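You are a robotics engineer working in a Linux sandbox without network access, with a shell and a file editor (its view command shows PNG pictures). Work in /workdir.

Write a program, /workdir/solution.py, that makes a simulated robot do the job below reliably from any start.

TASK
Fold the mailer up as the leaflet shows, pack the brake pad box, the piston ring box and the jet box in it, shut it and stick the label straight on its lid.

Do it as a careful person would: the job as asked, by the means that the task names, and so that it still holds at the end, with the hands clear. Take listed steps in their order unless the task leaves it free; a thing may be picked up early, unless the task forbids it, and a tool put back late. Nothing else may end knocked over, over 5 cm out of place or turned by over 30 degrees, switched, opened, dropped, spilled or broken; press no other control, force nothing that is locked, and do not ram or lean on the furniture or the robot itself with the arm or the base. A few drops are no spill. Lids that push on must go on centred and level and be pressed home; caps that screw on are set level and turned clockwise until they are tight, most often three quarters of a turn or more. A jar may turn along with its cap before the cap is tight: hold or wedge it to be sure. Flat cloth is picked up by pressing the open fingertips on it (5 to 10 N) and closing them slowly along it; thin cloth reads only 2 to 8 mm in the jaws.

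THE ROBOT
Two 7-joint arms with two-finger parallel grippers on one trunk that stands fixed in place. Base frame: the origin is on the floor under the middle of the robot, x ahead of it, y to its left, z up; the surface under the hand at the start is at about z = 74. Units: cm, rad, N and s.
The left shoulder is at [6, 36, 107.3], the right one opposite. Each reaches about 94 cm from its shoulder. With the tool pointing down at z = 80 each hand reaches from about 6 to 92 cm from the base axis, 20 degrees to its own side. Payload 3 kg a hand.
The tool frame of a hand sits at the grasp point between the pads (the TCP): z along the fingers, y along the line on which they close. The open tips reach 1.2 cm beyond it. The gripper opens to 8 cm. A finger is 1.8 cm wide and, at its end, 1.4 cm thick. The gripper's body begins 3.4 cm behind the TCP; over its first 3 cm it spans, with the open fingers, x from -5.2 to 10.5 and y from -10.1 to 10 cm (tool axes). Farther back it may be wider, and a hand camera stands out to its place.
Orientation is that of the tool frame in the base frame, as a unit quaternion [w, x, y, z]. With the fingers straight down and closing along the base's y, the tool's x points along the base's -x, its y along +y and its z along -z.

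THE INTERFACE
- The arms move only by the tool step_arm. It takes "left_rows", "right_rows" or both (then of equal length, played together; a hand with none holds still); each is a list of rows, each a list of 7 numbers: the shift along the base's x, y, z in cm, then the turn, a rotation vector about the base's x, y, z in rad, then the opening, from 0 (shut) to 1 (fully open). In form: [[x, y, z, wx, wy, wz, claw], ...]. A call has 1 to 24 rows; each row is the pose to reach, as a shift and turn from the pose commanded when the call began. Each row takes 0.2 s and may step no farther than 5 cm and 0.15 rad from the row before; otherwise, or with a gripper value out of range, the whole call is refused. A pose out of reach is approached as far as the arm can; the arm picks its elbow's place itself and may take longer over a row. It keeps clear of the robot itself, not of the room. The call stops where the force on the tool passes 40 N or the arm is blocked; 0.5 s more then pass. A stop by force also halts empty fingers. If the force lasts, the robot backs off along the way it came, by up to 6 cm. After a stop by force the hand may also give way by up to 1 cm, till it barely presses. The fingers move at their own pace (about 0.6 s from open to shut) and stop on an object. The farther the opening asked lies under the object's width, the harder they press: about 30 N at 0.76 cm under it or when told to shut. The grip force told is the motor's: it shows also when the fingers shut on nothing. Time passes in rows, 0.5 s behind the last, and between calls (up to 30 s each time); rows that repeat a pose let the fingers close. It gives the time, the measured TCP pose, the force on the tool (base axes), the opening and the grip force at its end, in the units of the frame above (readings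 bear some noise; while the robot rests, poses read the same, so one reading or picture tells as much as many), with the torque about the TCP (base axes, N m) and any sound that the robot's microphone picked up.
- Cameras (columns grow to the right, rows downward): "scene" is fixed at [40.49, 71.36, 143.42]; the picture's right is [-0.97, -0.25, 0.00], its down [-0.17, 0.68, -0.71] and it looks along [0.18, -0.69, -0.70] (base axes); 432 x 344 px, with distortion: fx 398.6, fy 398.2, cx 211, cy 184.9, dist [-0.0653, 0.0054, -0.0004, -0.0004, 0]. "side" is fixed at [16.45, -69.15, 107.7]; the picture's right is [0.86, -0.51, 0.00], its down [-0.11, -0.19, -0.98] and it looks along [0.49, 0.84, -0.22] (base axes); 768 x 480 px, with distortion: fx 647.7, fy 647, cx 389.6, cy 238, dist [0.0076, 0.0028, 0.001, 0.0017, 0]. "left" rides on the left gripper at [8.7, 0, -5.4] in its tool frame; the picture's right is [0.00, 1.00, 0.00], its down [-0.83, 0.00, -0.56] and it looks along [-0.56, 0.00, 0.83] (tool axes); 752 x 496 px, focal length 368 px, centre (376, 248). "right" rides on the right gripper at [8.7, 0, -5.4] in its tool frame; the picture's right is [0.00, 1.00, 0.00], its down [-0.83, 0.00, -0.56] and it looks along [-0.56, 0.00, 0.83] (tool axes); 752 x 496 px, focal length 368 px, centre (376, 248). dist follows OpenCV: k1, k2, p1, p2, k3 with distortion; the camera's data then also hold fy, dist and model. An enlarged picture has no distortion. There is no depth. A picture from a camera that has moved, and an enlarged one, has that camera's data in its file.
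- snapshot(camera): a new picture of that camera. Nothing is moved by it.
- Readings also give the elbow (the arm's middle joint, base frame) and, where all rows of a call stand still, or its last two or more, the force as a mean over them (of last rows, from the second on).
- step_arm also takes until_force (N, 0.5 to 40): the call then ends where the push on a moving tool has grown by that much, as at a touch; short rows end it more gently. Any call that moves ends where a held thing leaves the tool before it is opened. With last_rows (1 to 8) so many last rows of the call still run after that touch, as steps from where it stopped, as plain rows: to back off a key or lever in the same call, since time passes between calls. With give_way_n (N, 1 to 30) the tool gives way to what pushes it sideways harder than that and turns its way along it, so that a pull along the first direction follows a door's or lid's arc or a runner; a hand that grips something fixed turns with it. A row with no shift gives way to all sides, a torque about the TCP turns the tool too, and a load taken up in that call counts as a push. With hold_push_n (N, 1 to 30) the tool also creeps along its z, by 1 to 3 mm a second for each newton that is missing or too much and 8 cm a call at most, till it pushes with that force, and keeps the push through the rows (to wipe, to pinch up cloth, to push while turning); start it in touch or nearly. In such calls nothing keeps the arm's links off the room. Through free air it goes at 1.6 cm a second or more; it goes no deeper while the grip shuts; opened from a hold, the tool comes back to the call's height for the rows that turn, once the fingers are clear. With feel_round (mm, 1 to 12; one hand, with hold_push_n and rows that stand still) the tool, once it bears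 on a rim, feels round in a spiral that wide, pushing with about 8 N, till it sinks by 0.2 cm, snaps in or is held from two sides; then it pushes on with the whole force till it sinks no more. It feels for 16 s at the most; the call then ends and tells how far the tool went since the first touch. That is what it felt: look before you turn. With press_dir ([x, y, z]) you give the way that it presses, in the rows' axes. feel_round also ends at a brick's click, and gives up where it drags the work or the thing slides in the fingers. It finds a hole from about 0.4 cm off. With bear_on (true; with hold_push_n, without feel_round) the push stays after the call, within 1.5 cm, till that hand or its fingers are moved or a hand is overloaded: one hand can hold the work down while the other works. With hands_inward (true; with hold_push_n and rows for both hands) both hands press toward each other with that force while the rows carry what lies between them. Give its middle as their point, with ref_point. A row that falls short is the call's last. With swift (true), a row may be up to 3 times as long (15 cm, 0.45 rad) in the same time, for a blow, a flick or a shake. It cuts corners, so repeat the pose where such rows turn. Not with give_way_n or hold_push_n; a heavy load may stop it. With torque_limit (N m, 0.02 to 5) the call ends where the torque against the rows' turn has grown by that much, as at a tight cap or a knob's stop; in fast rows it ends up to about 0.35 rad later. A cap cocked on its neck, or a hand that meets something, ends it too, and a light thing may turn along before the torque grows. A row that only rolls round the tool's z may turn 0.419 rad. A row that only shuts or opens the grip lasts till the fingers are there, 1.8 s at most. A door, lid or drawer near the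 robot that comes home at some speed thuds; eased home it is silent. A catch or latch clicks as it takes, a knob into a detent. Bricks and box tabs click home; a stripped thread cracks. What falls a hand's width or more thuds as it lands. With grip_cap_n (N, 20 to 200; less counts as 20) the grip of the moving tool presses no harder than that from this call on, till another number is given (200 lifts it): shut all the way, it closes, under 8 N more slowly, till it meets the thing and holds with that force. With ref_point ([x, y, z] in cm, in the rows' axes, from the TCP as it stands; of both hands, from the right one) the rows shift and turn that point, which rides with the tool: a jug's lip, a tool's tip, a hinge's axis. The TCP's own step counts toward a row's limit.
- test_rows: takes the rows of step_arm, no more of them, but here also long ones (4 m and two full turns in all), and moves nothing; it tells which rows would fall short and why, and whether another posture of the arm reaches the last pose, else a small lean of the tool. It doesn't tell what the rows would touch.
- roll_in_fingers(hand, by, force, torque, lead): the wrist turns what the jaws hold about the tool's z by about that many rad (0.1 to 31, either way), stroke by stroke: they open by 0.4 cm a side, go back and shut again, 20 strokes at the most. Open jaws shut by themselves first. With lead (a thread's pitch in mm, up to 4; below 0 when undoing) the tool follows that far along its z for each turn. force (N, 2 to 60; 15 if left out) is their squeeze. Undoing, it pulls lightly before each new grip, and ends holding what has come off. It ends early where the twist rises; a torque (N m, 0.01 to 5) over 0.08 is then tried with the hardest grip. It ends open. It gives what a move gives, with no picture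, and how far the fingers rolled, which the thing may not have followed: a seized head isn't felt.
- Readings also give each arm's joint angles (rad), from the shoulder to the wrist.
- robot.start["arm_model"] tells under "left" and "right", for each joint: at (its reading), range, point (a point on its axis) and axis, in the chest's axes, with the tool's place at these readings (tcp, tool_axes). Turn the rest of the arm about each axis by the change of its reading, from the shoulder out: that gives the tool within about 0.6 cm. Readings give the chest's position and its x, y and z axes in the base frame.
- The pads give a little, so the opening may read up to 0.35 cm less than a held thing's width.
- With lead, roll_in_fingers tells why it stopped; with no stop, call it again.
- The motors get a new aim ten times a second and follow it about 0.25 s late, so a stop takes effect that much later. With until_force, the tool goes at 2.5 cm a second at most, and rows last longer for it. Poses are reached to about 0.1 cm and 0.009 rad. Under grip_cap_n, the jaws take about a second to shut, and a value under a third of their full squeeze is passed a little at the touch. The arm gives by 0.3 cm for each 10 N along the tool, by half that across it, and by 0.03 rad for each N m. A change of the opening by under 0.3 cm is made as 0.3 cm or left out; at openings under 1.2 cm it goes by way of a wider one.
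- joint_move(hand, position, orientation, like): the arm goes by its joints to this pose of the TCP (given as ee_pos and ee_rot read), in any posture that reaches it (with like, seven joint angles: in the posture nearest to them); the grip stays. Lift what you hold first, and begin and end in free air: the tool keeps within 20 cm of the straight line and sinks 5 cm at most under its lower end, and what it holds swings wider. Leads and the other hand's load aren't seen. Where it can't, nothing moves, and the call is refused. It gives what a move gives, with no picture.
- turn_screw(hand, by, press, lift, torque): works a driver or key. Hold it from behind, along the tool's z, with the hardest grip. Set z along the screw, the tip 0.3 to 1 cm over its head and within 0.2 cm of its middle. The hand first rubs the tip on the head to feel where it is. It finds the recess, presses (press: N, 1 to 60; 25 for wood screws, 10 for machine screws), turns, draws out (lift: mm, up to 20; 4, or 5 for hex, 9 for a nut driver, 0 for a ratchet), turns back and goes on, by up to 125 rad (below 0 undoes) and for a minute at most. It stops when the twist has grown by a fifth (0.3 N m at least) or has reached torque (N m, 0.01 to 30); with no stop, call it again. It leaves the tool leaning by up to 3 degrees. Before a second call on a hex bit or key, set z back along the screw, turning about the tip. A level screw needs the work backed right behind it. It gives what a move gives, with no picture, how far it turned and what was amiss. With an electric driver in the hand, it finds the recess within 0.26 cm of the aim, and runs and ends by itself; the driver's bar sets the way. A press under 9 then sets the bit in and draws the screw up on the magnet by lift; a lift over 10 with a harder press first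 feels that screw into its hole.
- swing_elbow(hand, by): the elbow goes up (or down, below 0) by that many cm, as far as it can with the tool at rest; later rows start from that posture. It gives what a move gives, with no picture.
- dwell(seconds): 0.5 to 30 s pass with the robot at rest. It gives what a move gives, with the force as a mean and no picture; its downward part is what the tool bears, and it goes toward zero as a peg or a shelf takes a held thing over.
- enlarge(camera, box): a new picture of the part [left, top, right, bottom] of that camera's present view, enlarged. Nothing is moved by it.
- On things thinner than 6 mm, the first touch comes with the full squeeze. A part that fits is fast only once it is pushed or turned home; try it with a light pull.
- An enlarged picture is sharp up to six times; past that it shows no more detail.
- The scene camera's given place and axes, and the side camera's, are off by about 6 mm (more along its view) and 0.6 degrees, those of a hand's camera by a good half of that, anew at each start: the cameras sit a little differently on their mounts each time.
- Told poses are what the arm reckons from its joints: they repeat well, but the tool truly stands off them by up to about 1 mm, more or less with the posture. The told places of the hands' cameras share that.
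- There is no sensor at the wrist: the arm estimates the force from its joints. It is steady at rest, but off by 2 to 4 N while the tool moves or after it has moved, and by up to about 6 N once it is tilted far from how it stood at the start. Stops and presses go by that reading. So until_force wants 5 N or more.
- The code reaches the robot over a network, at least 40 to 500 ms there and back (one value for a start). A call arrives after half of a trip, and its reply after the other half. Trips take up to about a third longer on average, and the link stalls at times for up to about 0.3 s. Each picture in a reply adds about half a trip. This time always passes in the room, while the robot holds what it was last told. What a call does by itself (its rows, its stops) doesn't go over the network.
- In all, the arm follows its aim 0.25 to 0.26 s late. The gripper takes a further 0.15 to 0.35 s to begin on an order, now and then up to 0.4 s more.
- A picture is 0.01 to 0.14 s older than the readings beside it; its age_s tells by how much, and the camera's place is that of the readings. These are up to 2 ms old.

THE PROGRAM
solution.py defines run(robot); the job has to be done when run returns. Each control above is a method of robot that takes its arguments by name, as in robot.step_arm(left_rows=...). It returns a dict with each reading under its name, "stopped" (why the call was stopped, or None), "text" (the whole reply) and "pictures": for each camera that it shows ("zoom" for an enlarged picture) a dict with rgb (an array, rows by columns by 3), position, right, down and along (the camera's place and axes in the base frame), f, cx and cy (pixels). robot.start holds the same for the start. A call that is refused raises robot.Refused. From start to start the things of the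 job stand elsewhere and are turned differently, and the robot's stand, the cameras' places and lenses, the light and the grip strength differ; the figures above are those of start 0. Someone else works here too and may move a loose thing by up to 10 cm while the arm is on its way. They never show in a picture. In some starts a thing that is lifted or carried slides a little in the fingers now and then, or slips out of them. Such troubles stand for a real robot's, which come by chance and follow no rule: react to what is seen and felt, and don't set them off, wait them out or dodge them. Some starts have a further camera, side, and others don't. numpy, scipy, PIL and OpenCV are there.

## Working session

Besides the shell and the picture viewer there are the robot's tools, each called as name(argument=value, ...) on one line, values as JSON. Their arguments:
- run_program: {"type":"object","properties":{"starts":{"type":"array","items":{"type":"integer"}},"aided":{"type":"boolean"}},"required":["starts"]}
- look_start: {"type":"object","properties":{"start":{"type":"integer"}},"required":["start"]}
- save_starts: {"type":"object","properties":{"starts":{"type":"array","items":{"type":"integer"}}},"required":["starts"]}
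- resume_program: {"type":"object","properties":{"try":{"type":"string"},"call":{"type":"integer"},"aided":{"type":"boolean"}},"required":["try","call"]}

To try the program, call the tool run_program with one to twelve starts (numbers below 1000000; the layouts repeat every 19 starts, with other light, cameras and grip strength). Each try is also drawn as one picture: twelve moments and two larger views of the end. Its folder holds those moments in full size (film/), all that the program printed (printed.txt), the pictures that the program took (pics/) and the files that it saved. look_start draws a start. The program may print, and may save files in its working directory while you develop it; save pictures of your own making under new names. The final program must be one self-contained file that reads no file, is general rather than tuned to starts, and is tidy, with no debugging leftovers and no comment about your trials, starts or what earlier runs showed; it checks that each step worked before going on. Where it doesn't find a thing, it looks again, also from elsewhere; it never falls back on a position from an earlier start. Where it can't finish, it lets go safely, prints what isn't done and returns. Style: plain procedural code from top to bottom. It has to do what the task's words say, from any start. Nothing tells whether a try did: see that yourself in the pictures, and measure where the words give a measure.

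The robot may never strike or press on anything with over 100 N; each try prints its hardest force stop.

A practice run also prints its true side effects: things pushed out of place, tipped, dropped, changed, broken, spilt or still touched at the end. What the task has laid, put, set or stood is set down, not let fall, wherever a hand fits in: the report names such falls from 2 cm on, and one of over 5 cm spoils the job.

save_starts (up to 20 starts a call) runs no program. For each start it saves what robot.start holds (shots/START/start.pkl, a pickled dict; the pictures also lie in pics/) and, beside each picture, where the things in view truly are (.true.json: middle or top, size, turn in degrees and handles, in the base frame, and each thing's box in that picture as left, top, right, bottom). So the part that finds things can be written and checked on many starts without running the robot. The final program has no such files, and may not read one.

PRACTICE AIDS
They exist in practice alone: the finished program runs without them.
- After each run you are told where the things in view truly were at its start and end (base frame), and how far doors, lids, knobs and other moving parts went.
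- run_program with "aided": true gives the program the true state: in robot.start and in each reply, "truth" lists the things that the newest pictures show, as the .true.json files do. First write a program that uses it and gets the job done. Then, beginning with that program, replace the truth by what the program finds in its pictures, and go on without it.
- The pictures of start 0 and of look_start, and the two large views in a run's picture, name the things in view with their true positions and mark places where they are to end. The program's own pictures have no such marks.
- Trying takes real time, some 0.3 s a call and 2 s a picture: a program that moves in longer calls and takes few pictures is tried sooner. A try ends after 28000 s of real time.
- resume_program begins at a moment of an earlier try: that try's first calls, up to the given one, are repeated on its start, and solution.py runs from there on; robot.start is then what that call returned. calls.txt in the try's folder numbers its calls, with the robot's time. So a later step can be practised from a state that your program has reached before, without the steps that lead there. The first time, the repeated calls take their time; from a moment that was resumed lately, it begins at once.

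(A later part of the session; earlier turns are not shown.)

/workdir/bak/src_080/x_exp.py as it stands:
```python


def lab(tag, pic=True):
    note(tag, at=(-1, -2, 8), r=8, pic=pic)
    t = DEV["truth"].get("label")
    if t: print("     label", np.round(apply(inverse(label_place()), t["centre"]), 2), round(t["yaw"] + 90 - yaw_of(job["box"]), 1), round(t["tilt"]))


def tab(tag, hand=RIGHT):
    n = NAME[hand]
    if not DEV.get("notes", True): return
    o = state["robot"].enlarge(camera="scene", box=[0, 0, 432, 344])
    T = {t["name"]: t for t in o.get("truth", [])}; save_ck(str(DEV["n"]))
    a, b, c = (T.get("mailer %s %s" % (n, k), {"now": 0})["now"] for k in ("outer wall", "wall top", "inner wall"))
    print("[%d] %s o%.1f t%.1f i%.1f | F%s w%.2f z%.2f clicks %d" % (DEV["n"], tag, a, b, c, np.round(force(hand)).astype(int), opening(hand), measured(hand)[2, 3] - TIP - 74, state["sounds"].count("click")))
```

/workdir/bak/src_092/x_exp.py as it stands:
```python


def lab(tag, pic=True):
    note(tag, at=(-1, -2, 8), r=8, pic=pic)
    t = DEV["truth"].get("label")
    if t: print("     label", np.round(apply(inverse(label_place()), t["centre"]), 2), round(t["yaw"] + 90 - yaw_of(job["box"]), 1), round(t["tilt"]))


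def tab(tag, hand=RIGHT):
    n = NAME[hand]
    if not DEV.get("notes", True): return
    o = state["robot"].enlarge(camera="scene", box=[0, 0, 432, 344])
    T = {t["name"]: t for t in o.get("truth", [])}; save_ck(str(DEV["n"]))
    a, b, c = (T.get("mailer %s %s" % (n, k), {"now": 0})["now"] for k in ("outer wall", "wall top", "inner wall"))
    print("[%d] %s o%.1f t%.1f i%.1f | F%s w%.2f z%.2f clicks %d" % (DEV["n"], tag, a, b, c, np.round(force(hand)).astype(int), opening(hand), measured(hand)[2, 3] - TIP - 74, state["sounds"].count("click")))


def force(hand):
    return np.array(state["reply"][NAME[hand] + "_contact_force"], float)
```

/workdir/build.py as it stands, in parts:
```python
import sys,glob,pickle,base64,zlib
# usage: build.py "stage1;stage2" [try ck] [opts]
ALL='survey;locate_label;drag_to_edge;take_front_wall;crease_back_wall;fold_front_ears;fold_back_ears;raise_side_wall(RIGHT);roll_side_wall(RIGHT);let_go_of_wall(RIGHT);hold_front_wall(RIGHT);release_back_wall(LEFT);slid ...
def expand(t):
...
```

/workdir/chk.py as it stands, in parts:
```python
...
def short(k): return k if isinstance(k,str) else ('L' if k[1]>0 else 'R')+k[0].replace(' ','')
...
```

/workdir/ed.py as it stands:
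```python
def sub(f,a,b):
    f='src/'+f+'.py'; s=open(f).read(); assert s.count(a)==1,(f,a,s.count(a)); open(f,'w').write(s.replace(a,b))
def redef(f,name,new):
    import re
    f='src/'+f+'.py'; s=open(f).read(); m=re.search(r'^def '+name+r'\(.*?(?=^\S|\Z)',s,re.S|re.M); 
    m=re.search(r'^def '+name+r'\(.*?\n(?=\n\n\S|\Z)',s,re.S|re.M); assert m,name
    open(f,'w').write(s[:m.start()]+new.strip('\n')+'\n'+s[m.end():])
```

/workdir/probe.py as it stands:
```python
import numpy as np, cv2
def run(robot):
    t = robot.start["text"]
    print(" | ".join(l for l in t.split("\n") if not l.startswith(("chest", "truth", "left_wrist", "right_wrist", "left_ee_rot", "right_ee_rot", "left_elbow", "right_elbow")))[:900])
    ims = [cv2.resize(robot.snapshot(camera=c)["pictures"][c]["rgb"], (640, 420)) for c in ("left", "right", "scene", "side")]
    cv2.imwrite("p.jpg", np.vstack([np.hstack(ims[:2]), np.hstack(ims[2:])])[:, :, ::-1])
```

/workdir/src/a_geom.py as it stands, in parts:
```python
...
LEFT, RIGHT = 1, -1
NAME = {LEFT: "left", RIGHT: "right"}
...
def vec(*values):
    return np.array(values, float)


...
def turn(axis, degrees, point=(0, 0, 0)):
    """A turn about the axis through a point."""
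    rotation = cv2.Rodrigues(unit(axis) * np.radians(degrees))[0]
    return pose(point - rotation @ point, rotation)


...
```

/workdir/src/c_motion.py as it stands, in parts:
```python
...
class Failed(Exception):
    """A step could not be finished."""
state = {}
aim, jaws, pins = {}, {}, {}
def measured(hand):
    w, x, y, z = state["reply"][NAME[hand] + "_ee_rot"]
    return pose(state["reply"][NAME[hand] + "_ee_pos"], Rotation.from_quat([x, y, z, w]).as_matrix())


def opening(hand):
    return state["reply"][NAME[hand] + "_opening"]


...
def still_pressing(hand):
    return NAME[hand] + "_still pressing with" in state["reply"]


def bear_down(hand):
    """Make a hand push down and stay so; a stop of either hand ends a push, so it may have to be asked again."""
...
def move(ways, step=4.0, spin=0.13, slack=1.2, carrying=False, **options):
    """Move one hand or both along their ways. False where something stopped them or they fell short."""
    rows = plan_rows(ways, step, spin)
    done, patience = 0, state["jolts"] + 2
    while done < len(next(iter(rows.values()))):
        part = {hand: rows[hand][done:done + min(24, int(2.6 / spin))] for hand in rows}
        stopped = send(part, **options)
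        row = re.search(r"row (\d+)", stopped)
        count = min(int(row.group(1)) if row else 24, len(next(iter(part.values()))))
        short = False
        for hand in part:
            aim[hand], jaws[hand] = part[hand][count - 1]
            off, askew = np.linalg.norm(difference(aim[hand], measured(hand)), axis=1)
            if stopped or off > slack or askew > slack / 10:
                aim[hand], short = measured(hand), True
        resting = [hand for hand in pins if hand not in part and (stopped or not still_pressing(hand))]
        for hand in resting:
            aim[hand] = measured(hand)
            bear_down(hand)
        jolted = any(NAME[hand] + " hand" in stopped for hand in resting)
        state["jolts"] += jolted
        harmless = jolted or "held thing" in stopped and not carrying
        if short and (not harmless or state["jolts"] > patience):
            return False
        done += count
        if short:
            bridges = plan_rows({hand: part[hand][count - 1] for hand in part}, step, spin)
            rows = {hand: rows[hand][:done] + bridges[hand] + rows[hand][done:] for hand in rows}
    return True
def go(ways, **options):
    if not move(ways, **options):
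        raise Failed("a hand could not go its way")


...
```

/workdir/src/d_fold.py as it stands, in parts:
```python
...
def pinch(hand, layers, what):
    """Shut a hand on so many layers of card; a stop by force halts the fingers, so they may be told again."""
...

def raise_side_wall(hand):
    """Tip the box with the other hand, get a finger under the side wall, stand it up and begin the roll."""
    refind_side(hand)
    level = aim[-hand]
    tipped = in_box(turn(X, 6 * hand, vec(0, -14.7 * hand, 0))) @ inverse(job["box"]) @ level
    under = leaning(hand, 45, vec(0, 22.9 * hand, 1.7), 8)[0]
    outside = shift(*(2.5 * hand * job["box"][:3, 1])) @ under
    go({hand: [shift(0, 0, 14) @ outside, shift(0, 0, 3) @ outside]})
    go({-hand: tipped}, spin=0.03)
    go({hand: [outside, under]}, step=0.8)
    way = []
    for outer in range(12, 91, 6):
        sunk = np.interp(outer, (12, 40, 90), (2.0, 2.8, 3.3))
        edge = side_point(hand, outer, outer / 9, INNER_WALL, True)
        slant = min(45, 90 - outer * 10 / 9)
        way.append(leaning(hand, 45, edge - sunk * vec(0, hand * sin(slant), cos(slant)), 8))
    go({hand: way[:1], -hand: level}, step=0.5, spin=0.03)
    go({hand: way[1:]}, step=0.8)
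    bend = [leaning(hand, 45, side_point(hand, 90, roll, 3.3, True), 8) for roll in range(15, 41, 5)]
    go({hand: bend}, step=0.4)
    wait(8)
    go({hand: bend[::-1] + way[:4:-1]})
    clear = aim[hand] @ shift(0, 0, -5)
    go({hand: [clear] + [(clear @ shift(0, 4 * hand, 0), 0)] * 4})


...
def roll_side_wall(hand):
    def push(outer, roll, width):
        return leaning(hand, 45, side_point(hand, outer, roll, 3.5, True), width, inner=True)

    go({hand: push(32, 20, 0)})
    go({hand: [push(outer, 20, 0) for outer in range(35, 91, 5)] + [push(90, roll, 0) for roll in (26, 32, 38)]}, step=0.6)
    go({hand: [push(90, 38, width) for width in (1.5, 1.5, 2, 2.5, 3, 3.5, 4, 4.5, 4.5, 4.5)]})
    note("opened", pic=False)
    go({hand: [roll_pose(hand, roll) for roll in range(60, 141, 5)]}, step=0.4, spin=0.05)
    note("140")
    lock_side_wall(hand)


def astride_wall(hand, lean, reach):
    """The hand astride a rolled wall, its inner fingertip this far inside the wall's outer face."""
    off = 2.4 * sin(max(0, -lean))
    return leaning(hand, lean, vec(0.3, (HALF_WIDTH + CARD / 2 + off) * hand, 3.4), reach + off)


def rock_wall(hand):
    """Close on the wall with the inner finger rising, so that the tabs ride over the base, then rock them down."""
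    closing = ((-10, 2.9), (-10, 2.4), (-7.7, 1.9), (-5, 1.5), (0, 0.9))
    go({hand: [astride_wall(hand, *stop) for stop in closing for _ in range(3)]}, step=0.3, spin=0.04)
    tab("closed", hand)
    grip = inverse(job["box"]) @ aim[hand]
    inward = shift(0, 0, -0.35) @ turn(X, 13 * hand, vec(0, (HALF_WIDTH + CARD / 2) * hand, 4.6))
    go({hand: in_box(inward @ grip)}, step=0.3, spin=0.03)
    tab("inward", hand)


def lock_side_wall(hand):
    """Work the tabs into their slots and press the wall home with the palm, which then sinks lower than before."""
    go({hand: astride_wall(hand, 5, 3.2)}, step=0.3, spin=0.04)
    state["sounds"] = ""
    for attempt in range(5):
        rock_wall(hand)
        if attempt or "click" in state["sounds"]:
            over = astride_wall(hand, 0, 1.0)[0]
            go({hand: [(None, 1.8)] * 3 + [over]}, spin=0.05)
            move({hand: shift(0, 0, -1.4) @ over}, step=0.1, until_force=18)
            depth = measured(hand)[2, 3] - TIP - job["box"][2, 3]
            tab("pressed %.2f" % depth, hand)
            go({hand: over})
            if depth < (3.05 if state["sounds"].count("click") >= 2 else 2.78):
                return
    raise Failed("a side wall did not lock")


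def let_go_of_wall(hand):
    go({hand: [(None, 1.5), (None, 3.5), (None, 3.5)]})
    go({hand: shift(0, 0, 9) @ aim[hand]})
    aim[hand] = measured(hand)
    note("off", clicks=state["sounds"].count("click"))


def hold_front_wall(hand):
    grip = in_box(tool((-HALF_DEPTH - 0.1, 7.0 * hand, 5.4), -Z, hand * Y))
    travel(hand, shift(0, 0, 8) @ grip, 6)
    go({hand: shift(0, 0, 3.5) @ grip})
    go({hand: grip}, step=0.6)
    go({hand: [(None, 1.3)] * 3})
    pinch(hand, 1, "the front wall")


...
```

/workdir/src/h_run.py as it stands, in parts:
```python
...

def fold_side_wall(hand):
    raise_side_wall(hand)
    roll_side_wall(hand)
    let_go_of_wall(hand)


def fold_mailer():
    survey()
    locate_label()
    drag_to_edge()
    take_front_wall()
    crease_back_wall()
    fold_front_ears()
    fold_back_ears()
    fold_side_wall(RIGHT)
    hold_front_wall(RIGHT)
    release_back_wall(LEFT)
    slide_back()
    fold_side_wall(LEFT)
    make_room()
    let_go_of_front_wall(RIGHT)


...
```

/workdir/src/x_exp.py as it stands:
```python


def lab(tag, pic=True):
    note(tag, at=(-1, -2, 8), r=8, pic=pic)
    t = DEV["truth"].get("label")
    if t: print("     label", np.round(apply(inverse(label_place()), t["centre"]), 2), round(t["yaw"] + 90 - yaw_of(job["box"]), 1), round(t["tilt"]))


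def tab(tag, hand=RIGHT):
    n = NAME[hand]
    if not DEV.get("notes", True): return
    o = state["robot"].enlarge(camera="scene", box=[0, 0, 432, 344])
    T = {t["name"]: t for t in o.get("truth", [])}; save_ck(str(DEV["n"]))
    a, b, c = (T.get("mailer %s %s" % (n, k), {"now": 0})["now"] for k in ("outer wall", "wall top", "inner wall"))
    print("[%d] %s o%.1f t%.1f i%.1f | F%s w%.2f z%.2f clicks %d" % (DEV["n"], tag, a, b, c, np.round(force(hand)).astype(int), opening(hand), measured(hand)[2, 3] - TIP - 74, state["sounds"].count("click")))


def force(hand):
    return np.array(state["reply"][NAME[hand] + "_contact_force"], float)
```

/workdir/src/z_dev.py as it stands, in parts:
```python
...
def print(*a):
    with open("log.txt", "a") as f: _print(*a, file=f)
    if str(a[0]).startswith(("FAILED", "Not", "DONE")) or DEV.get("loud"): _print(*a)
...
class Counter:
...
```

View /workdir/runs/099_start130/film.png

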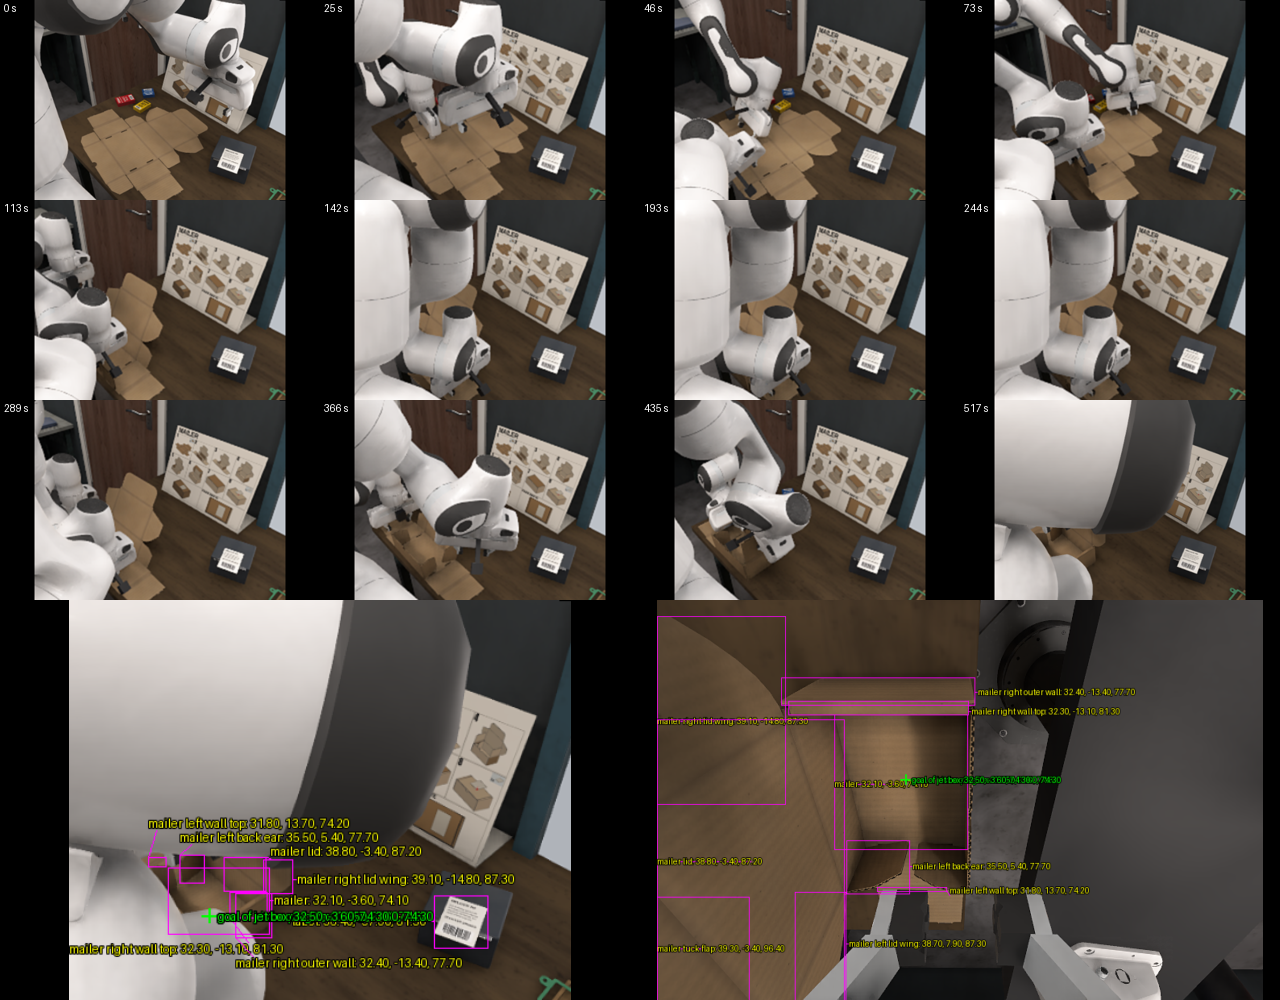

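```bash
cd /workdir && cp probe.py solution.py; sed -n 170,190p runs/099_start130/calls.txt | tr '\n' ';' | sed 's/ s step_arm//g'
```

```text
170 418.8;171 418.9 s snapshot;172 423.1;173 424.6;174 426.8;175 428.2;176 432.9;177 434.7;178 436.7;179 445.3 s dwell;180 449.0;181 450.8;182 451.8;183 456.5;184 458.3;185 460.9;186 465.6;187 467.4;188 472.8;189 473.6;190 475.9;
```

resume_program(try="099_start130", call=202)

```text
start 130: the program ran to its end; ended at 504 s after 4 calls; force stops 0; side effects: parcel front is still touched; parcel back is still touched; parcel left dust is still touched; parcel left back ear is still touched; picture: runs/100_start130/film.png
truly, at the start (base frame, cm): mailer middle [40.5, -6.9, 74.1], turned -99.0 degrees; brake pad box middle [57.3, 16.9, 74.9], turned 71.0 degrees; mailer inside top [40.9, -7.0, 74.3], turned -99.0 degrees; piston ring box middle [68.6, 14.4, 74.8], turned 147.0 degrees; jet box middle [60.0, 8.4, 74.8], turned -85.0 degrees; label middle [56.4, -37.9, 81.5], turned -70.0 degrees; label feeder middle [60.2, -36.5, 77.7], turned -70.0 degrees; mailer right lid wing middle [57.8, -21.1, 74.1], turned to 0.0 degrees (shut 90.0, open 0.0); mailer right back ear middle [48.1, -20.5, 74.1], turned to 0.0 degrees (shut 90.0, open 0.0); mailer right inner wall middle [37.3, -27.8, 74.1], turned to 0.0 degrees (shut 90.0, open 0.0); mailer right wall top middle [37.9, -24.0, 74.1], turned to 0.0 degrees (shut 90.0, open 0.0); mailer right outer wall middle [38.5, -20.2, 74.1], turned to 0.0 degrees (shut 90.0, open 0.0); mailer lid middle [59.5, -9.9, 74.1], turned to -0.0 degrees (shut 90.0, open 0.0); mailer back wall middle [50.1, -8.4, 74.1], turned to -0.0 degrees (shut 90.0, open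 0.0); mailer tuck flap middle [68.6, -11.3, 74.1], turned to -0.0 degrees (shut 90.0, open 0.0); green bowl gasket middle [59.5, -55.5, 75.6], turned -90.0 degrees
truly, at the end (base frame, cm): mailer middle [33.2, -3.4, 74.2], turned -89.0 degrees; brake pad box middle [57.3, 16.9, 74.9], turned 71.0 degrees; mailer inside top [33.6, -3.4, 74.3], turned -89.0 degrees; piston ring box middle [68.6, 14.4, 74.8], turned 147.0 degrees; jet box middle [60.0, 8.4, 74.8], turned -85.0 degrees; label middle [56.4, -37.9, 81.5], turned -70.0 degrees; mailer left back ear middle [38.9, 3.4, 77.6], turned to 172.0 degrees (shut 90.0, open 0.0); mailer right front ear middle [29.9, -13.0, 77.6], turned to 89.7 degrees (shut 90.0, open 0.0); mailer right inner wall middle [33.4, -12.6, 77.8], turned to 90.1 degrees (shut 90.0, open 0.0); mailer right wall top middle [33.4, -13.0, 81.3], turned to 89.3 degrees (shut 90.0, open 0.0); mailer right outer wall middle [33.4, -13.3, 77.7], turned to 89.6 degrees (shut 90.0, open 0.0); mailer front wall middle [27.0, -3.5, 77.7], turned to 88.5 degrees (shut 90.0, open 0.0); mailer left outer wall middle [33.0, 10.0, 74.2], turned to 0.4 degrees (shut 90.0, open 0.0); mailer back wall middle [39.4, -3.3, 77.7], turned to 88.9 degrees (shut 90.0, open 0.0); mailer left front ear middle [29.5, 5.5, 77.6], turned to 100.0 degrees (shut 90.0, open 0.0); mailer left lid wing middle [40.5, 8.0, 87.2], turned to -6.7 degrees (shut 90.0, open 0.0)
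truly, parts that move: mailer right lid wing turns from 90 (shut) to 0 (open) degrees: 0 at the start, -5.3 to 0.2 on the way, -0.8 at the end; mailer right back ear turns from 90 (shut) to 0 (open) degrees: 0 at the start, 0 to 172 on the way, 89.8 at the end; mailer right inner wall turns from 90 (shut) to 0 (open) degrees: 0 at the start, 0 to 106 on the way, 90.1 at the end; mailer right wall top turns from 90 (shut) to 0 (open) degrees: 0 at the start, -0.3 to 98.6 on the way, 89.3 at the end; mailer right outer wall turns from 90 (shut) to 0 (open) degrees: 0 at the start, -0.7 to 90.5 on the way, 89.6 at the end; mailer lid turns from 90 (shut) to 0 (open) degrees: -0 at the start, -7.3 to 2.8 on the way, -7.3 at the end; mailer back wall turns from 90 (shut) to 0 (open) degrees: -0 at the start, -0 to 133.2 on the way, 88.9 at the end; mailer tuck flap turns from 90 (shut) to 0 (open) degrees: -0 at the start, -0 to 0.1 on the way, 0 at the end
clock: 503.0 | left_ee_pos: [39.22, 5.28, 77.82] | left_contact_force: [-4.2, 1.5, -1.9] | left_mean force: [-3.33, 1.94, -1.44] | left_opening: 0.48 | left_finger_force: 33.7 | left_joint angles: [0.442, 0.497, 0.003, 2.508, 1.936, 1.096, 0.134] | right_ee_pos: [27.08, -10.44, 79.6] | right_contact_force: [2.2, 3.5, 2.0] | right_mean force: [2.04, 2.36, 0.89] | right_opening: 0.25 | right_finger_force: 32.9 | right_joint angles: [1.4, 0.145, -0.394, 2.896, 0.447, 0.12, -1.023] | right joints allow a turn about the tool's z of: [3.665, -3.84]
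```

resume_program(try="099_start129", call=204)

```text
start 129: the program ran to its end; ended at 580 s after 4 calls; force stops 0; side effects: parcel front is still touched; picture: runs/101_start129/film.png
truly, at the start (base frame, cm): mailer middle [43.2, 6.8, 74.1], turned -109.0 degrees; brake pad box middle [60.4, 23.3, 74.9], turned -96.0 degrees; mailer inside top [43.6, 6.7, 74.3], turned -109.0 degrees; piston ring box middle [70.8, 23.2, 74.8], turned -87.0 degrees; jet box middle [82.4, 29.1, 74.8], turned 73.0 degrees; label middle [60.0, -25.7, 81.5], turned -76.0 degrees; mailer left inner wall middle [50.0, 26.8, 74.1], turned to 0.0 degrees (shut 90.0, open 0.0); mailer left wall top middle [48.8, 23.2, 74.1], turned to 0.0 degrees (shut 90.0, open 0.0); mailer left outer wall middle [47.5, 19.5, 74.1], turned to 0.0 degrees (shut 90.0, open 0.0); mailer left front ear middle [38.1, 21.5, 74.1], turned to -0.0 degrees (shut 90.0, open 0.0); label feeder middle [63.9, -24.7, 77.7], turned -76.0 degrees; mailer left back ear middle [56.2, 15.3, 74.1], turned to 0.0 degrees (shut 90.0, open 0.0); mailer right lid wing middle [57.8, -10.2, 74.1], turned to 0.0 degrees (shut 90.0, open 0.0); mailer right back ear middle [48.3, -7.9, 74.1], turned to 0.0 degrees (shut 90.0, open 0.0); mailer front wall middle [34.0, 9.9, 74.1], turned to 0.0 degrees (shut 90.0, open 0.0); mailer right wall top middle [37.6, -9.6, 74.1], turned to 0.0 degrees (shut 90.0, open 0.0)
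truly, at the end (base frame, cm): mailer middle [38.5, 5.8, 74.2], turned -88.0 degrees; brake pad box middle [60.4, 23.3, 74.9], turned -96.0 degrees; mailer inside top [38.9, 5.8, 74.4], turned -88.0 degrees; piston ring box middle [70.8, 23.2, 74.8], turned -87.0 degrees; jet box middle [82.4, 29.1, 74.8], turned 73.0 degrees; label middle [60.0, -25.7, 81.5], turned -76.0 degrees; mailer left inner wall middle [37.9, 26.9, 74.3], turned to 0.5 degrees (shut 90.0, open 0.0); mailer right wall top middle [38.8, -3.7, 81.3], turned to 88.7 degrees (shut 90.0, open 0.0); mailer left wall top middle [38.0, 23.1, 74.2], turned to 0.6 degrees (shut 90.0, open 0.0); mailer right inner wall middle [38.8, -3.3, 77.8], turned to 90.7 degrees (shut 90.0, open 0.0); mailer right outer wall middle [38.8, -4.0, 77.8], turned to 89.6 degrees (shut 90.0, open 0.0); mailer front wall middle [32.4, 5.6, 77.8], turned to 90.2 degrees (shut 90.0, open 0.0); mailer left outer wall middle [38.1, 19.2, 74.2], turned to -0.0 degrees (shut 90.0, open 0.0); mailer right back ear middle [42.3, -3.6, 77.7], turned to 89.8 degrees (shut 90.0, open 0.0); mailer left front ear middle [34.9, 14.7, 77.6], turned to 100.6 degrees (shut 90.0, open 0.0); mailer left back ear middle [41.8, 14.8, 77.7], turned to 103.4 degrees (shut 90.0, open 0.0)
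truly, parts that move: mailer left inner wall turns from 90 (shut) to 0 (open) degrees: 0 at the start, 0 to 0.7 on the way, 0.5 at the end; mailer left wall top turns from 90 (shut) to 0 (open) degrees: 0 at the start, -0.3 to 1 on the way, 0.6 at the end; mailer left outer wall turns from 90 (shut) to 0 (open) degrees: 0 at the start, -0.2 to 4.2 on the way, -0 at the end; mailer left front ear turns from 90 (shut) to 0 (open) degrees: -0 at the start, -38.3 to 172 on the way, 100.6 at the end; mailer left back ear turns from 90 (shut) to 0 (open) degrees: 0 at the start, 0 to 172 on the way, 103.4 at the end; mailer right lid wing turns from 90 (shut) to 0 (open) degrees: 0 at the start, -5.1 to 0.4 on the way, -0.8 at the end; mailer right back ear turns from 90 (shut) to 0 (open) degrees: 0 at the start, 0 to 172 on the way, 89.8 at the end; mailer front wall turns from 90 (shut) to 0 (open) degrees: 0 at the start, -34.9 to 150.7 on the way, 90.2 at the end
clock: 577.5 | left_ee_pos: [37.72, 27.32, 79.48] | left_contact_force: [-2.1, 1.1, 0.4] | left_opening: 8.0 | left_finger_force: 0.0 | left_joint angles: [0.281, 0.215, -0.265, 2.758, 1.454, 0.846, -1.326] | right_ee_pos: [32.6, -1.44, 80.25] | right_contact_force: [-0.9, -0.2, -0.2] | right_opening: 0.29 | right_finger_force: 33.5 | right_joint angles: [1.127, 0.274, -0.141, 2.615, 0.524, 0.197, -1.119] | left joints allow a turn about the tool's z of: [2.269, -3.316]
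```

resume_program(try="099_start130", call=203)

```text
start 130: the program ran to its end; ended at 508 s after 4 calls; force stops 1, the hardest at 40 N; side effects: parcel front is still touched; parcel left dust is still touched; picture: runs/102_start130/film.png
truly, at the start (base frame, cm): mailer middle [40.5, -6.9, 74.1], turned -99.0 degrees; brake pad box middle [57.3, 16.9, 74.9], turned 71.0 degrees; mailer inside top [40.9, -7.0, 74.3], turned -99.0 degrees; piston ring box middle [68.6, 14.4, 74.8], turned 147.0 degrees; jet box middle [60.0, 8.4, 74.8], turned -85.0 degrees; label middle [56.4, -37.9, 81.5], turned -70.0 degrees; label feeder middle [60.2, -36.5, 77.7], turned -70.0 degrees; mailer right lid wing middle [57.8, -21.1, 74.1], turned to 0.0 degrees (shut 90.0, open 0.0); mailer right back ear middle [48.1, -20.5, 74.1], turned to 0.0 degrees (shut 90.0, open 0.0); mailer right inner wall middle [37.3, -27.8, 74.1], turned to 0.0 degrees (shut 90.0, open 0.0); mailer right wall top middle [37.9, -24.0, 74.1], turned to 0.0 degrees (shut 90.0, open 0.0); mailer right outer wall middle [38.5, -20.2, 74.1], turned to 0.0 degrees (shut 90.0, open 0.0); mailer lid middle [59.5, -9.9, 74.1], turned to -0.0 degrees (shut 90.0, open 0.0); mailer back wall middle [50.1, -8.4, 74.1], turned to -0.0 degrees (shut 90.0, open 0.0); mailer tuck flap middle [68.6, -11.3, 74.1], turned to -0.0 degrees (shut 90.0, open 0.0); green bowl gasket middle [59.5, -55.5, 75.6], turned -90.0 degrees
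truly, at the end (base frame, cm): mailer middle [33.2, -3.5, 74.2], turned -89.0 degrees; brake pad box middle [57.3, 16.9, 74.9], turned 71.0 degrees; mailer inside top [33.6, -3.5, 74.3], turned -89.0 degrees; piston ring box middle [68.6, 14.4, 74.8], turned 147.0 degrees; jet box middle [60.0, 8.4, 74.8], turned -85.0 degrees; label middle [56.4, -37.9, 81.5], turned -70.0 degrees; mailer left back ear middle [36.8, 5.4, 77.7], turned to 103.5 degrees (shut 90.0, open 0.0); mailer right inner wall middle [33.3, -12.7, 77.8], turned to 90.1 degrees (shut 90.0, open 0.0); mailer right wall top middle [33.3, -13.1, 81.3], turned to 89.3 degrees (shut 90.0, open 0.0); mailer right outer wall middle [33.3, -13.4, 77.7], turned to 89.6 degrees (shut 90.0, open 0.0); mailer front wall middle [27.0, -3.6, 77.7], turned to 89.1 degrees (shut 90.0, open 0.0); mailer left outer wall middle [33.0, 9.9, 74.2], turned to 0.1 degrees (shut 90.0, open 0.0); mailer left wall top middle [33.0, 13.8, 74.2], turned to 0.9 degrees (shut 90.0, open 0.0); mailer left lid wing middle [40.6, 7.9, 87.2], turned to -3.5 degrees (shut 90.0, open 0.0); mailer right back ear middle [36.9, -13.0, 77.7], turned to 89.6 degrees (shut 90.0, open 0.0); mailer left inner wall middle [32.9, 17.6, 74.3], turned to 0.7 degrees (shut 90.0, open 0.0)
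truly, parts that move: mailer right lid wing turns from 90 (shut) to 0 (open) degrees: 0 at the start, 0 to 0 on the way, 0 at the end; mailer right back ear turns from 90 (shut) to 0 (open) degrees: 0 at the start, 0 to 89.6 on the way, 89.6 at the end; mailer right inner wall turns from 90 (shut) to 0 (open) degrees: 0 at the start, 0 to 90.1 on the way, 90.1 at the end; mailer right wall top turns from 90 (shut) to 0 (open) degrees: 0 at the start, 0 to 89.3 on the way, 89.3 at the end; mailer right outer wall turns from 90 (shut) to 0 (open) degrees: 0 at the start, 0 to 89.6 on the way, 89.6 at the end; mailer lid turns from 90 (shut) to 0 (open) degrees: -0 at the start, -0 to -0 on the way, -0 at the end; mailer back wall turns from 90 (shut) to 0 (open) degrees: -0 at the start, -0 to 88.9 on the way, 88.9 at the end; mailer tuck flap turns from 90 (shut) to 0 (open) degrees: -0 at the start, -0 to -0 on the way, -0 at the end
clock: 507.3 | left_ee_pos: [39.53, 10.1, 78.04] | left_contact_force: [-2.6, 1.6, -3.1] | left_opening: 5.54 | left_finger_force: 0.0 | left_joint angles: [0.461, 0.384, -0.03, 2.578, 1.899, 0.881, 0.206] | right_ee_pos: [27.03, -10.49, 79.6] | right_contact_force: [-1.3, -4.1, 13.6] | right_opening: 0.25 | right_finger_force: 33.2 | right_joint angles: [1.401, 0.143, -0.398, 2.896, 0.443, 0.127, -1.019] | left joints allow a turn about the tool's z of: [3.84, -1.92] | stops so far: 1, the hardest at 40 N | stopped in row 17 (right hand): the force on the tool passed its limit at 40 N (the readings are from after the stop); the commanded pose is now the measured one
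```

```bash
cd /workdir && python3 - <<'E'
import cv2,glob
a=cv2.imread('runs/100_start130/p.jpg'); b=cv2.imread(sorted(glob.glob('runs/102_start130/p.jpg'))[0])
import numpy as np
cv2.imwrite('v/a.png',np.vstack([np.hstack([x[:420,:640],x[420:,:640]]) for x in (a,b)]))
E
```

```text
(no output)
```

View /workdir/v/a.png

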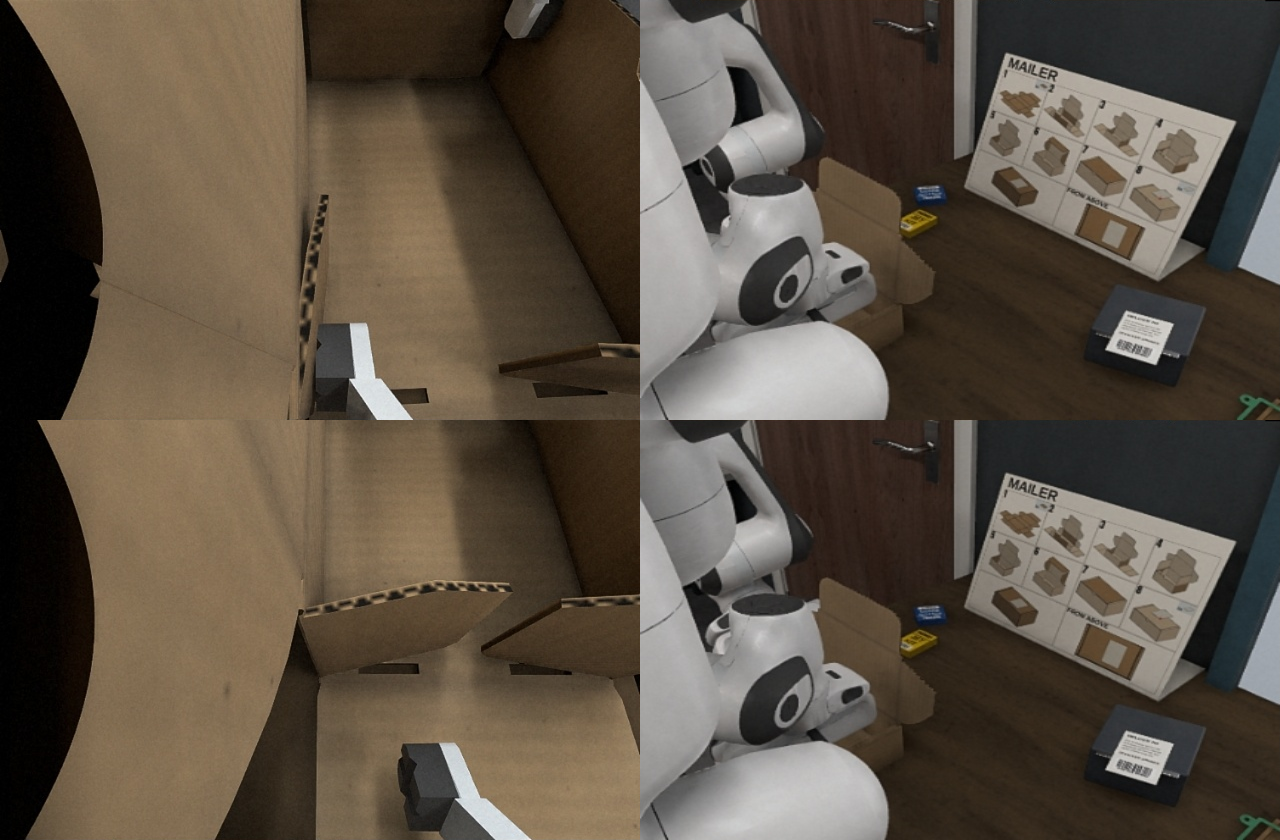

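resume_program(try="099_start129", call=203)

```text
start 129: the program ran to its end; ended at 578 s after 4 calls; force stops 0; side effects: parcel front is still touched; picture: runs/103_start129/film.png
truly, at the start (base frame, cm): mailer middle [43.2, 6.8, 74.1], turned -109.0 degrees; brake pad box middle [60.4, 23.3, 74.9], turned -96.0 degrees; mailer inside top [43.6, 6.7, 74.3], turned -109.0 degrees; piston ring box middle [70.8, 23.2, 74.8], turned -87.0 degrees; jet box middle [82.4, 29.1, 74.8], turned 73.0 degrees; label middle [60.0, -25.7, 81.5], turned -76.0 degrees; mailer left inner wall middle [50.0, 26.8, 74.1], turned to 0.0 degrees (shut 90.0, open 0.0); mailer left wall top middle [48.8, 23.2, 74.1], turned to 0.0 degrees (shut 90.0, open 0.0); mailer left outer wall middle [47.5, 19.5, 74.1], turned to 0.0 degrees (shut 90.0, open 0.0); mailer left front ear middle [38.1, 21.5, 74.1], turned to -0.0 degrees (shut 90.0, open 0.0); label feeder middle [63.9, -24.7, 77.7], turned -76.0 degrees; mailer left back ear middle [56.2, 15.3, 74.1], turned to 0.0 degrees (shut 90.0, open 0.0); mailer right lid wing middle [57.8, -10.2, 74.1], turned to 0.0 degrees (shut 90.0, open 0.0); mailer right back ear middle [48.3, -7.9, 74.1], turned to 0.0 degrees (shut 90.0, open 0.0); mailer front wall middle [34.0, 9.9, 74.1], turned to 0.0 degrees (shut 90.0, open 0.0); mailer right wall top middle [37.6, -9.6, 74.1], turned to 0.0 degrees (shut 90.0, open 0.0)
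truly, at the end (base frame, cm): mailer middle [38.5, 5.8, 74.2], turned -88.0 degrees; brake pad box middle [60.4, 23.3, 74.9], turned -96.0 degrees; mailer inside top [38.9, 5.8, 74.4], turned -88.0 degrees; piston ring box middle [70.8, 23.2, 74.8], turned -87.0 degrees; jet box middle [82.4, 29.1, 74.8], turned 73.0 degrees; label middle [60.0, -25.7, 81.5], turned -76.0 degrees; mailer right wall top middle [38.8, -3.7, 81.3], turned to 88.7 degrees (shut 90.0, open 0.0); mailer right inner wall middle [38.8, -3.3, 77.8], turned to 90.7 degrees (shut 90.0, open 0.0); mailer right outer wall middle [38.8, -4.0, 77.8], turned to 89.6 degrees (shut 90.0, open 0.0); mailer front wall middle [32.4, 5.6, 77.8], turned to 90.2 degrees (shut 90.0, open 0.0); mailer left inner wall middle [37.9, 26.9, 74.3], turned to 0.5 degrees (shut 90.0, open 0.0); mailer right back ear middle [42.3, -3.6, 77.7], turned to 89.8 degrees (shut 90.0, open 0.0); mailer left wall top middle [38.0, 23.1, 74.2], turned to 0.6 degrees (shut 90.0, open 0.0); mailer left outer wall middle [38.1, 19.2, 74.2], turned to -0.0 degrees (shut 90.0, open 0.0); mailer back wall middle [44.8, 6.0, 77.8], turned to 88.0 degrees (shut 90.0, open 0.0); mailer left lid wing middle [44.9, 17.4, 87.3], turned to -1.0 degrees (shut 90.0, open 0.0)
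truly, parts that move: mailer left inner wall turns from 90 (shut) to 0 (open) degrees: 0 at the start, 0 to 0.7 on the way, 0.5 at the end; mailer left wall top turns from 90 (shut) to 0 (open) degrees: 0 at the start, -0.3 to 1 on the way, 0.6 at the end; mailer left outer wall turns from 90 (shut) to 0 (open) degrees: 0 at the start, -0.2 to 4.2 on the way, -0 at the end; mailer left front ear turns from 90 (shut) to 0 (open) degrees: -0 at the start, -38.3 to 172 on the way, 100.7 at the end; mailer left back ear turns from 90 (shut) to 0 (open) degrees: 0 at the start, 0 to 172 on the way, 103.5 at the end; mailer right lid wing turns from 90 (shut) to 0 (open) degrees: 0 at the start, -5.1 to 0.4 on the way, -0.8 at the end; mailer right back ear turns from 90 (shut) to 0 (open) degrees: 0 at the start, 0 to 172 on the way, 89.8 at the end; mailer front wall turns from 90 (shut) to 0 (open) degrees: 0 at the start, -34.9 to 150.7 on the way, 90.2 at the end
clock: 575.0 | left_ee_pos: [37.63, 29.82, 82.48] | left_contact_force: [-1.0, 0.5, 0.8] | left_opening: 8.0 | left_finger_force: 0.0 | left_joint angles: [0.25, 0.093, -0.333, 2.8, 1.285, 0.859, -1.229] | right_ee_pos: [32.61, -1.44, 80.27] | right_contact_force: [-0.8, 0.1, -0.2] | right_opening: 0.29 | right_finger_force: 33.5 | right_joint angles: [1.126, 0.274, -0.141, 2.615, 0.525, 0.197, -1.119] | right joints allow a turn about the tool's z of: [3.665, -3.84]
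```

```bash
cd /workdir && python3 - <<'E'
import glob,re,collections
W=collections.Counter(); P=collections.Counter()
for f in glob.glob('runs/0[6-9]*_start*/log.txt'):
    for l in open(f):
        m=re.search(r'\] inward o([\d.-]+).* w([\d.]+) z.*clicks (\d+)',l)
        if m: W[(round(float(m.group(2)),1),min(2,int(m.group(3))))]+=1
        m=re.search(r'\] pressed ([\d.]+) o.*clicks (\d+)',l)
        if m: P[(round(float(m.group(1)),1),min(2,int(m.group(2))))]+=1
print(sorted(W.items())); print(sorted(P.items()))
E
```

```text
[((1.2, 2), 6), ((1.3, 0), 21), ((1.3, 2), 81), ((1.4, 0), 1), ((1.5, 0), 2)]
[((2.6, 2), 4), ((2.7, 2), 36), ((2.8, 2), 42), ((2.9, 2), 5), ((3.0, 0), 2)]
```

```bash
cd /workdir && python3 - <<'E'
exec(open('ed.py').read())
sub('c_motion','''        resting = [hand for hand in pins if hand not in part and (stopped or not still_pressing(hand))]
        for hand in resting:
            aim[hand] = measured(hand)
            bear_down(hand)
        jolted = any(NAME[hand] + " hand" in stopped for hand in resting)
''','''        jolted = False
        for hand in {LEFT, RIGHT} - set(part):
            if NAME[hand] + " hand" in stopped:
                aim[hand], jolted = measured(hand), True
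            if hand in pins and (stopped or not still_pressing(hand)):
                aim[hand] = measured(hand)
                bear_down(hand)
''')
sub('c_motion','''    """Move one hand or both along their ways. False where something stopped them or they fell short."""''',
'''    """Move one hand or both along their ways. False where something stopped them or they fell short.

    A jolt to a hand that only holds the work stops the other too, which then goes on.
    """''')
sub('d_fold','''    lock_side_wall(hand)


def astride_wall''','''

def astride_wall''')
sub('d_fold','''    """Work the tabs into their slots and press the wall home with the palm, which then sinks lower than before."""''',
'''    """Work the tabs into their slots and press the wall home with the palm; False where the jaws find no wall."""''')
sub('d_fold','''        rock_wall(hand)
        if attempt''','''        rock_wall(hand)
        if opening(hand) < 1.1 and "click" not in state["sounds"]:
            return False
        if attempt''')
sub('d_fold','''            if depth < (3.05 if state["sounds"].count("click") >= 2 else 2.78):
                return
''','''            if depth < (3.05 if state["sounds"].count("click") >= 2 else 2.78):
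                return True
''')
sub('d_fold','''def hold_front_wall(hand):''','''def fold_side_wall(hand, layers):
    """Roll a side wall in while the other hand holds so many layers of the mailer; if that slid, grip anew and try again."""
    for _ in range(3):
        raise_side_wall(hand)
        roll_side_wall(hand)
        locked = lock_side_wall(hand)
        let_go_of_wall(hand)
        if locked:
            return
        go({-hand: [(None, 1.5)] * 5})
        pinch(-hand, layers, "the mailer")
    raise Failed("a side wall could not be raised")


def hold_front_wall(hand):''')
sub('h_run','''def fold_side_wall(hand):
    raise_side_wall(hand)
    roll_side_wall(hand)
    let_go_of_wall(hand)


''','')
sub('h_run','fold_side_wall(RIGHT)','fold_side_wall(RIGHT, 2)')
sub('h_run','fold_side_wall(LEFT)','fold_side_wall(LEFT, 1)')
sub('d_fold','turn(X, 6 * hand, vec(0, -14.7','turn(X, TIPPING * hand, vec(0, -14.7')
sub('d_fold','''def raise_side_wall(hand):''','''TIPPING = 6


def raise_side_wall(hand):''')
open('src/x_exp.py','a').write('''

def fail_first():
    real = raise_side_wall
    def fake(hand):
        globals().update(TIPPING=0.3, raise_side_wall=real)
        real(hand)
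        globals().update(TIPPING=6)
    globals().update(raise_side_wall=fake)
''')
s=open('build.py').read()
s=s.replace('raise_side_wall(RIGHT);roll_side_wall(RIGHT);let_go_of_wall(RIGHT)','fold_side_wall(RIGHT,2)').replace('raise_side_wall(LEFT);roll_side_wall(LEFT);let_go_of_wall(LEFT)','fold_side_wall(LEFT,1)')
open('build.py','w').write(s)
E
python3 build.py "fail_first;fold_side_wall(RIGHT,2);hold_front_wall(RIGHT);release_back_wall(LEFT);slide_back;fail_first( );fold_side_wall(LEFT,1)" 093_start110 fold_back_ears
```

```text
resume 093_start110 call 190
```

resume_program(try="093_start110", call=190, aided=true)

```text
start 110: the simulator could not run this start; take another
```

```bash
cd /workdir && cut -c1-150 runs/$(ls runs | tail -1)/log.txt | grep -v "^before\|^by joints\|opened"
```

```text
cut: runs/104_start110/log.txt: No such file or directory
```

```bash
cd /workdir && ls runs/104_start110; python3 build.py "fail_first;fold_side_wall(RIGHT,2);hold_front_wall(RIGHT);release_back_wall(LEFT);slide_back;fail_first( );fold_side_wall(LEFT,1)" 093_start113 fold_back_ears
```

```text
printed.txt
solution.py
resume 093_start113 call 197
```

resume_program(try="093_start113", call=197, aided=true)

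```text
start 113: the program ran to its end; ended at 779 s after 133 calls; force stops 1, the hardest at 50 N; side effects: parcel front is still touched; parcel left side is still touched; parcel left inner is still touched; picture: runs/105_start113/film.png
truly, at the start (base frame, cm): mailer middle [36.3, -1.9, 74.1], turned -100.0 degrees; brake pad box middle [52.9, 22.3, 74.9], turned -3.0 degrees; mailer inside top [36.7, -2.0, 74.3], turned -100.0 degrees; piston ring box middle [65.9, 21.7, 74.8], turned -139.0 degrees; jet box middle [59.7, 13.0, 74.8], turned -101.0 degrees; label middle [51.9, -28.8, 81.5], turned -112.0 degrees; label feeder middle [55.6, -30.3, 77.7], turned -112.0 degrees; mailer right lid wing middle [53.3, -16.4, 74.1], turned to 0.0 degrees (shut 90.0, open 0.0); mailer right back ear middle [43.6, -15.6, 74.1], turned to 0.0 degrees (shut 90.0, open 0.0); mailer tuck flap middle [64.3, -6.8, 74.1], turned to -0.0 degrees (shut 90.0, open 0.0); mailer lid middle [55.2, -5.2, 74.1], turned to -0.0 degrees (shut 90.0, open 0.0); mailer left inner wall middle [40.0, 18.9, 74.1], turned to 0.0 degrees (shut 90.0, open 0.0); mailer left wall top middle [39.3, 15.1, 74.1], turned to 0.0 degrees (shut 90.0, open 0.0); mailer back wall middle [45.9, -3.6, 74.1], turned to -0.0 degrees (shut 90.0, open 0.0); mailer leaflet middle [82.6, -3.0, 88.5], turned -90.0 degrees; mailer left outer wall middle [38.6, 11.3, 74.1], turned to 0.0 degrees (shut 90.0, open 0.0)
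truly, at the end (base frame, cm): mailer middle [38.2, -1.9, 74.2], turned -87.0 degrees; brake pad box middle [52.9, 22.3, 74.9], turned -3.0 degrees; mailer inside top [38.6, -1.9, 74.3], turned -87.0 degrees; piston ring box middle [65.9, 21.7, 74.8], turned -139.0 degrees; jet box middle [59.7, 13.0, 74.8], turned -101.0 degrees; label middle [51.9, -28.8, 81.5], turned -112.0 degrees; mailer left wall top middle [37.8, 7.5, 81.2], turned to 99.2 degrees (shut 90.0, open 0.0); mailer left outer wall middle [37.7, 7.9, 77.7], turned to 90.4 degrees (shut 90.0, open 0.0); mailer left inner wall middle [37.9, 4.3, 79.1], turned to 25.6 degrees (shut 90.0, open 0.0); mailer right front ear middle [35.2, -11.5, 77.6], turned to 89.9 degrees (shut 90.0, open 0.0); mailer left front ear middle [34.4, 7.3, 77.6], turned to 93.0 degrees (shut 90.0, open 0.0); mailer left back ear middle [41.3, 7.6, 77.7], turned to 93.1 degrees (shut 90.0, open 0.0); mailer right inner wall middle [38.6, -11.0, 77.8], turned to 90.0 degrees (shut 90.0, open 0.0); mailer right wall top middle [38.6, -11.4, 81.3], turned to 89.4 degrees (shut 90.0, open 0.0); mailer right outer wall middle [38.6, -11.7, 77.7], turned to 89.6 degrees (shut 90.0, open 0.0); mailer front wall middle [32.0, -2.2, 77.7], turned to 89.9 degrees (shut 90.0, open 0.0)
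truly, parts that move: mailer right lid wing turns from 90 (shut) to 0 (open) degrees: 0 at the start, -4.9 to 0.1 on the way, -0.8 at the end; mailer right back ear turns from 90 (shut) to 0 (open) degrees: 0 at the start, 0 to 172 on the way, 89.7 at the end; mailer tuck flap turns from 90 (shut) to 0 (open) degrees: -0 at the start, -0 to 0.1 on the way, 0 at the end; mailer lid turns from 90 (shut) to 0 (open) degrees: -0 at the start, -7.2 to 2.9 on the way, -1.2 at the end; mailer left inner wall turns from 90 (shut) to 0 (open) degrees: 0 at the start, 0 to 27.3 on the way, 25.6 at the end; mailer left wall top turns from 90 (shut) to 0 (open) degrees: 0 at the start, -0.3 to 99.4 on the way, 99.2 at the end; mailer back wall turns from 90 (shut) to 0 (open) degrees: -0 at the start, -0 to 133.4 on the way, 88 at the end; mailer left outer wall turns from 90 (shut) to 0 (open) degrees: 0 at the start, -0.6 to 90.4 on the way, 90.4 at the end
FAILED in fold_side_wall(LEFT,1) a hand could not go its way [1192, 1162, 582]
```

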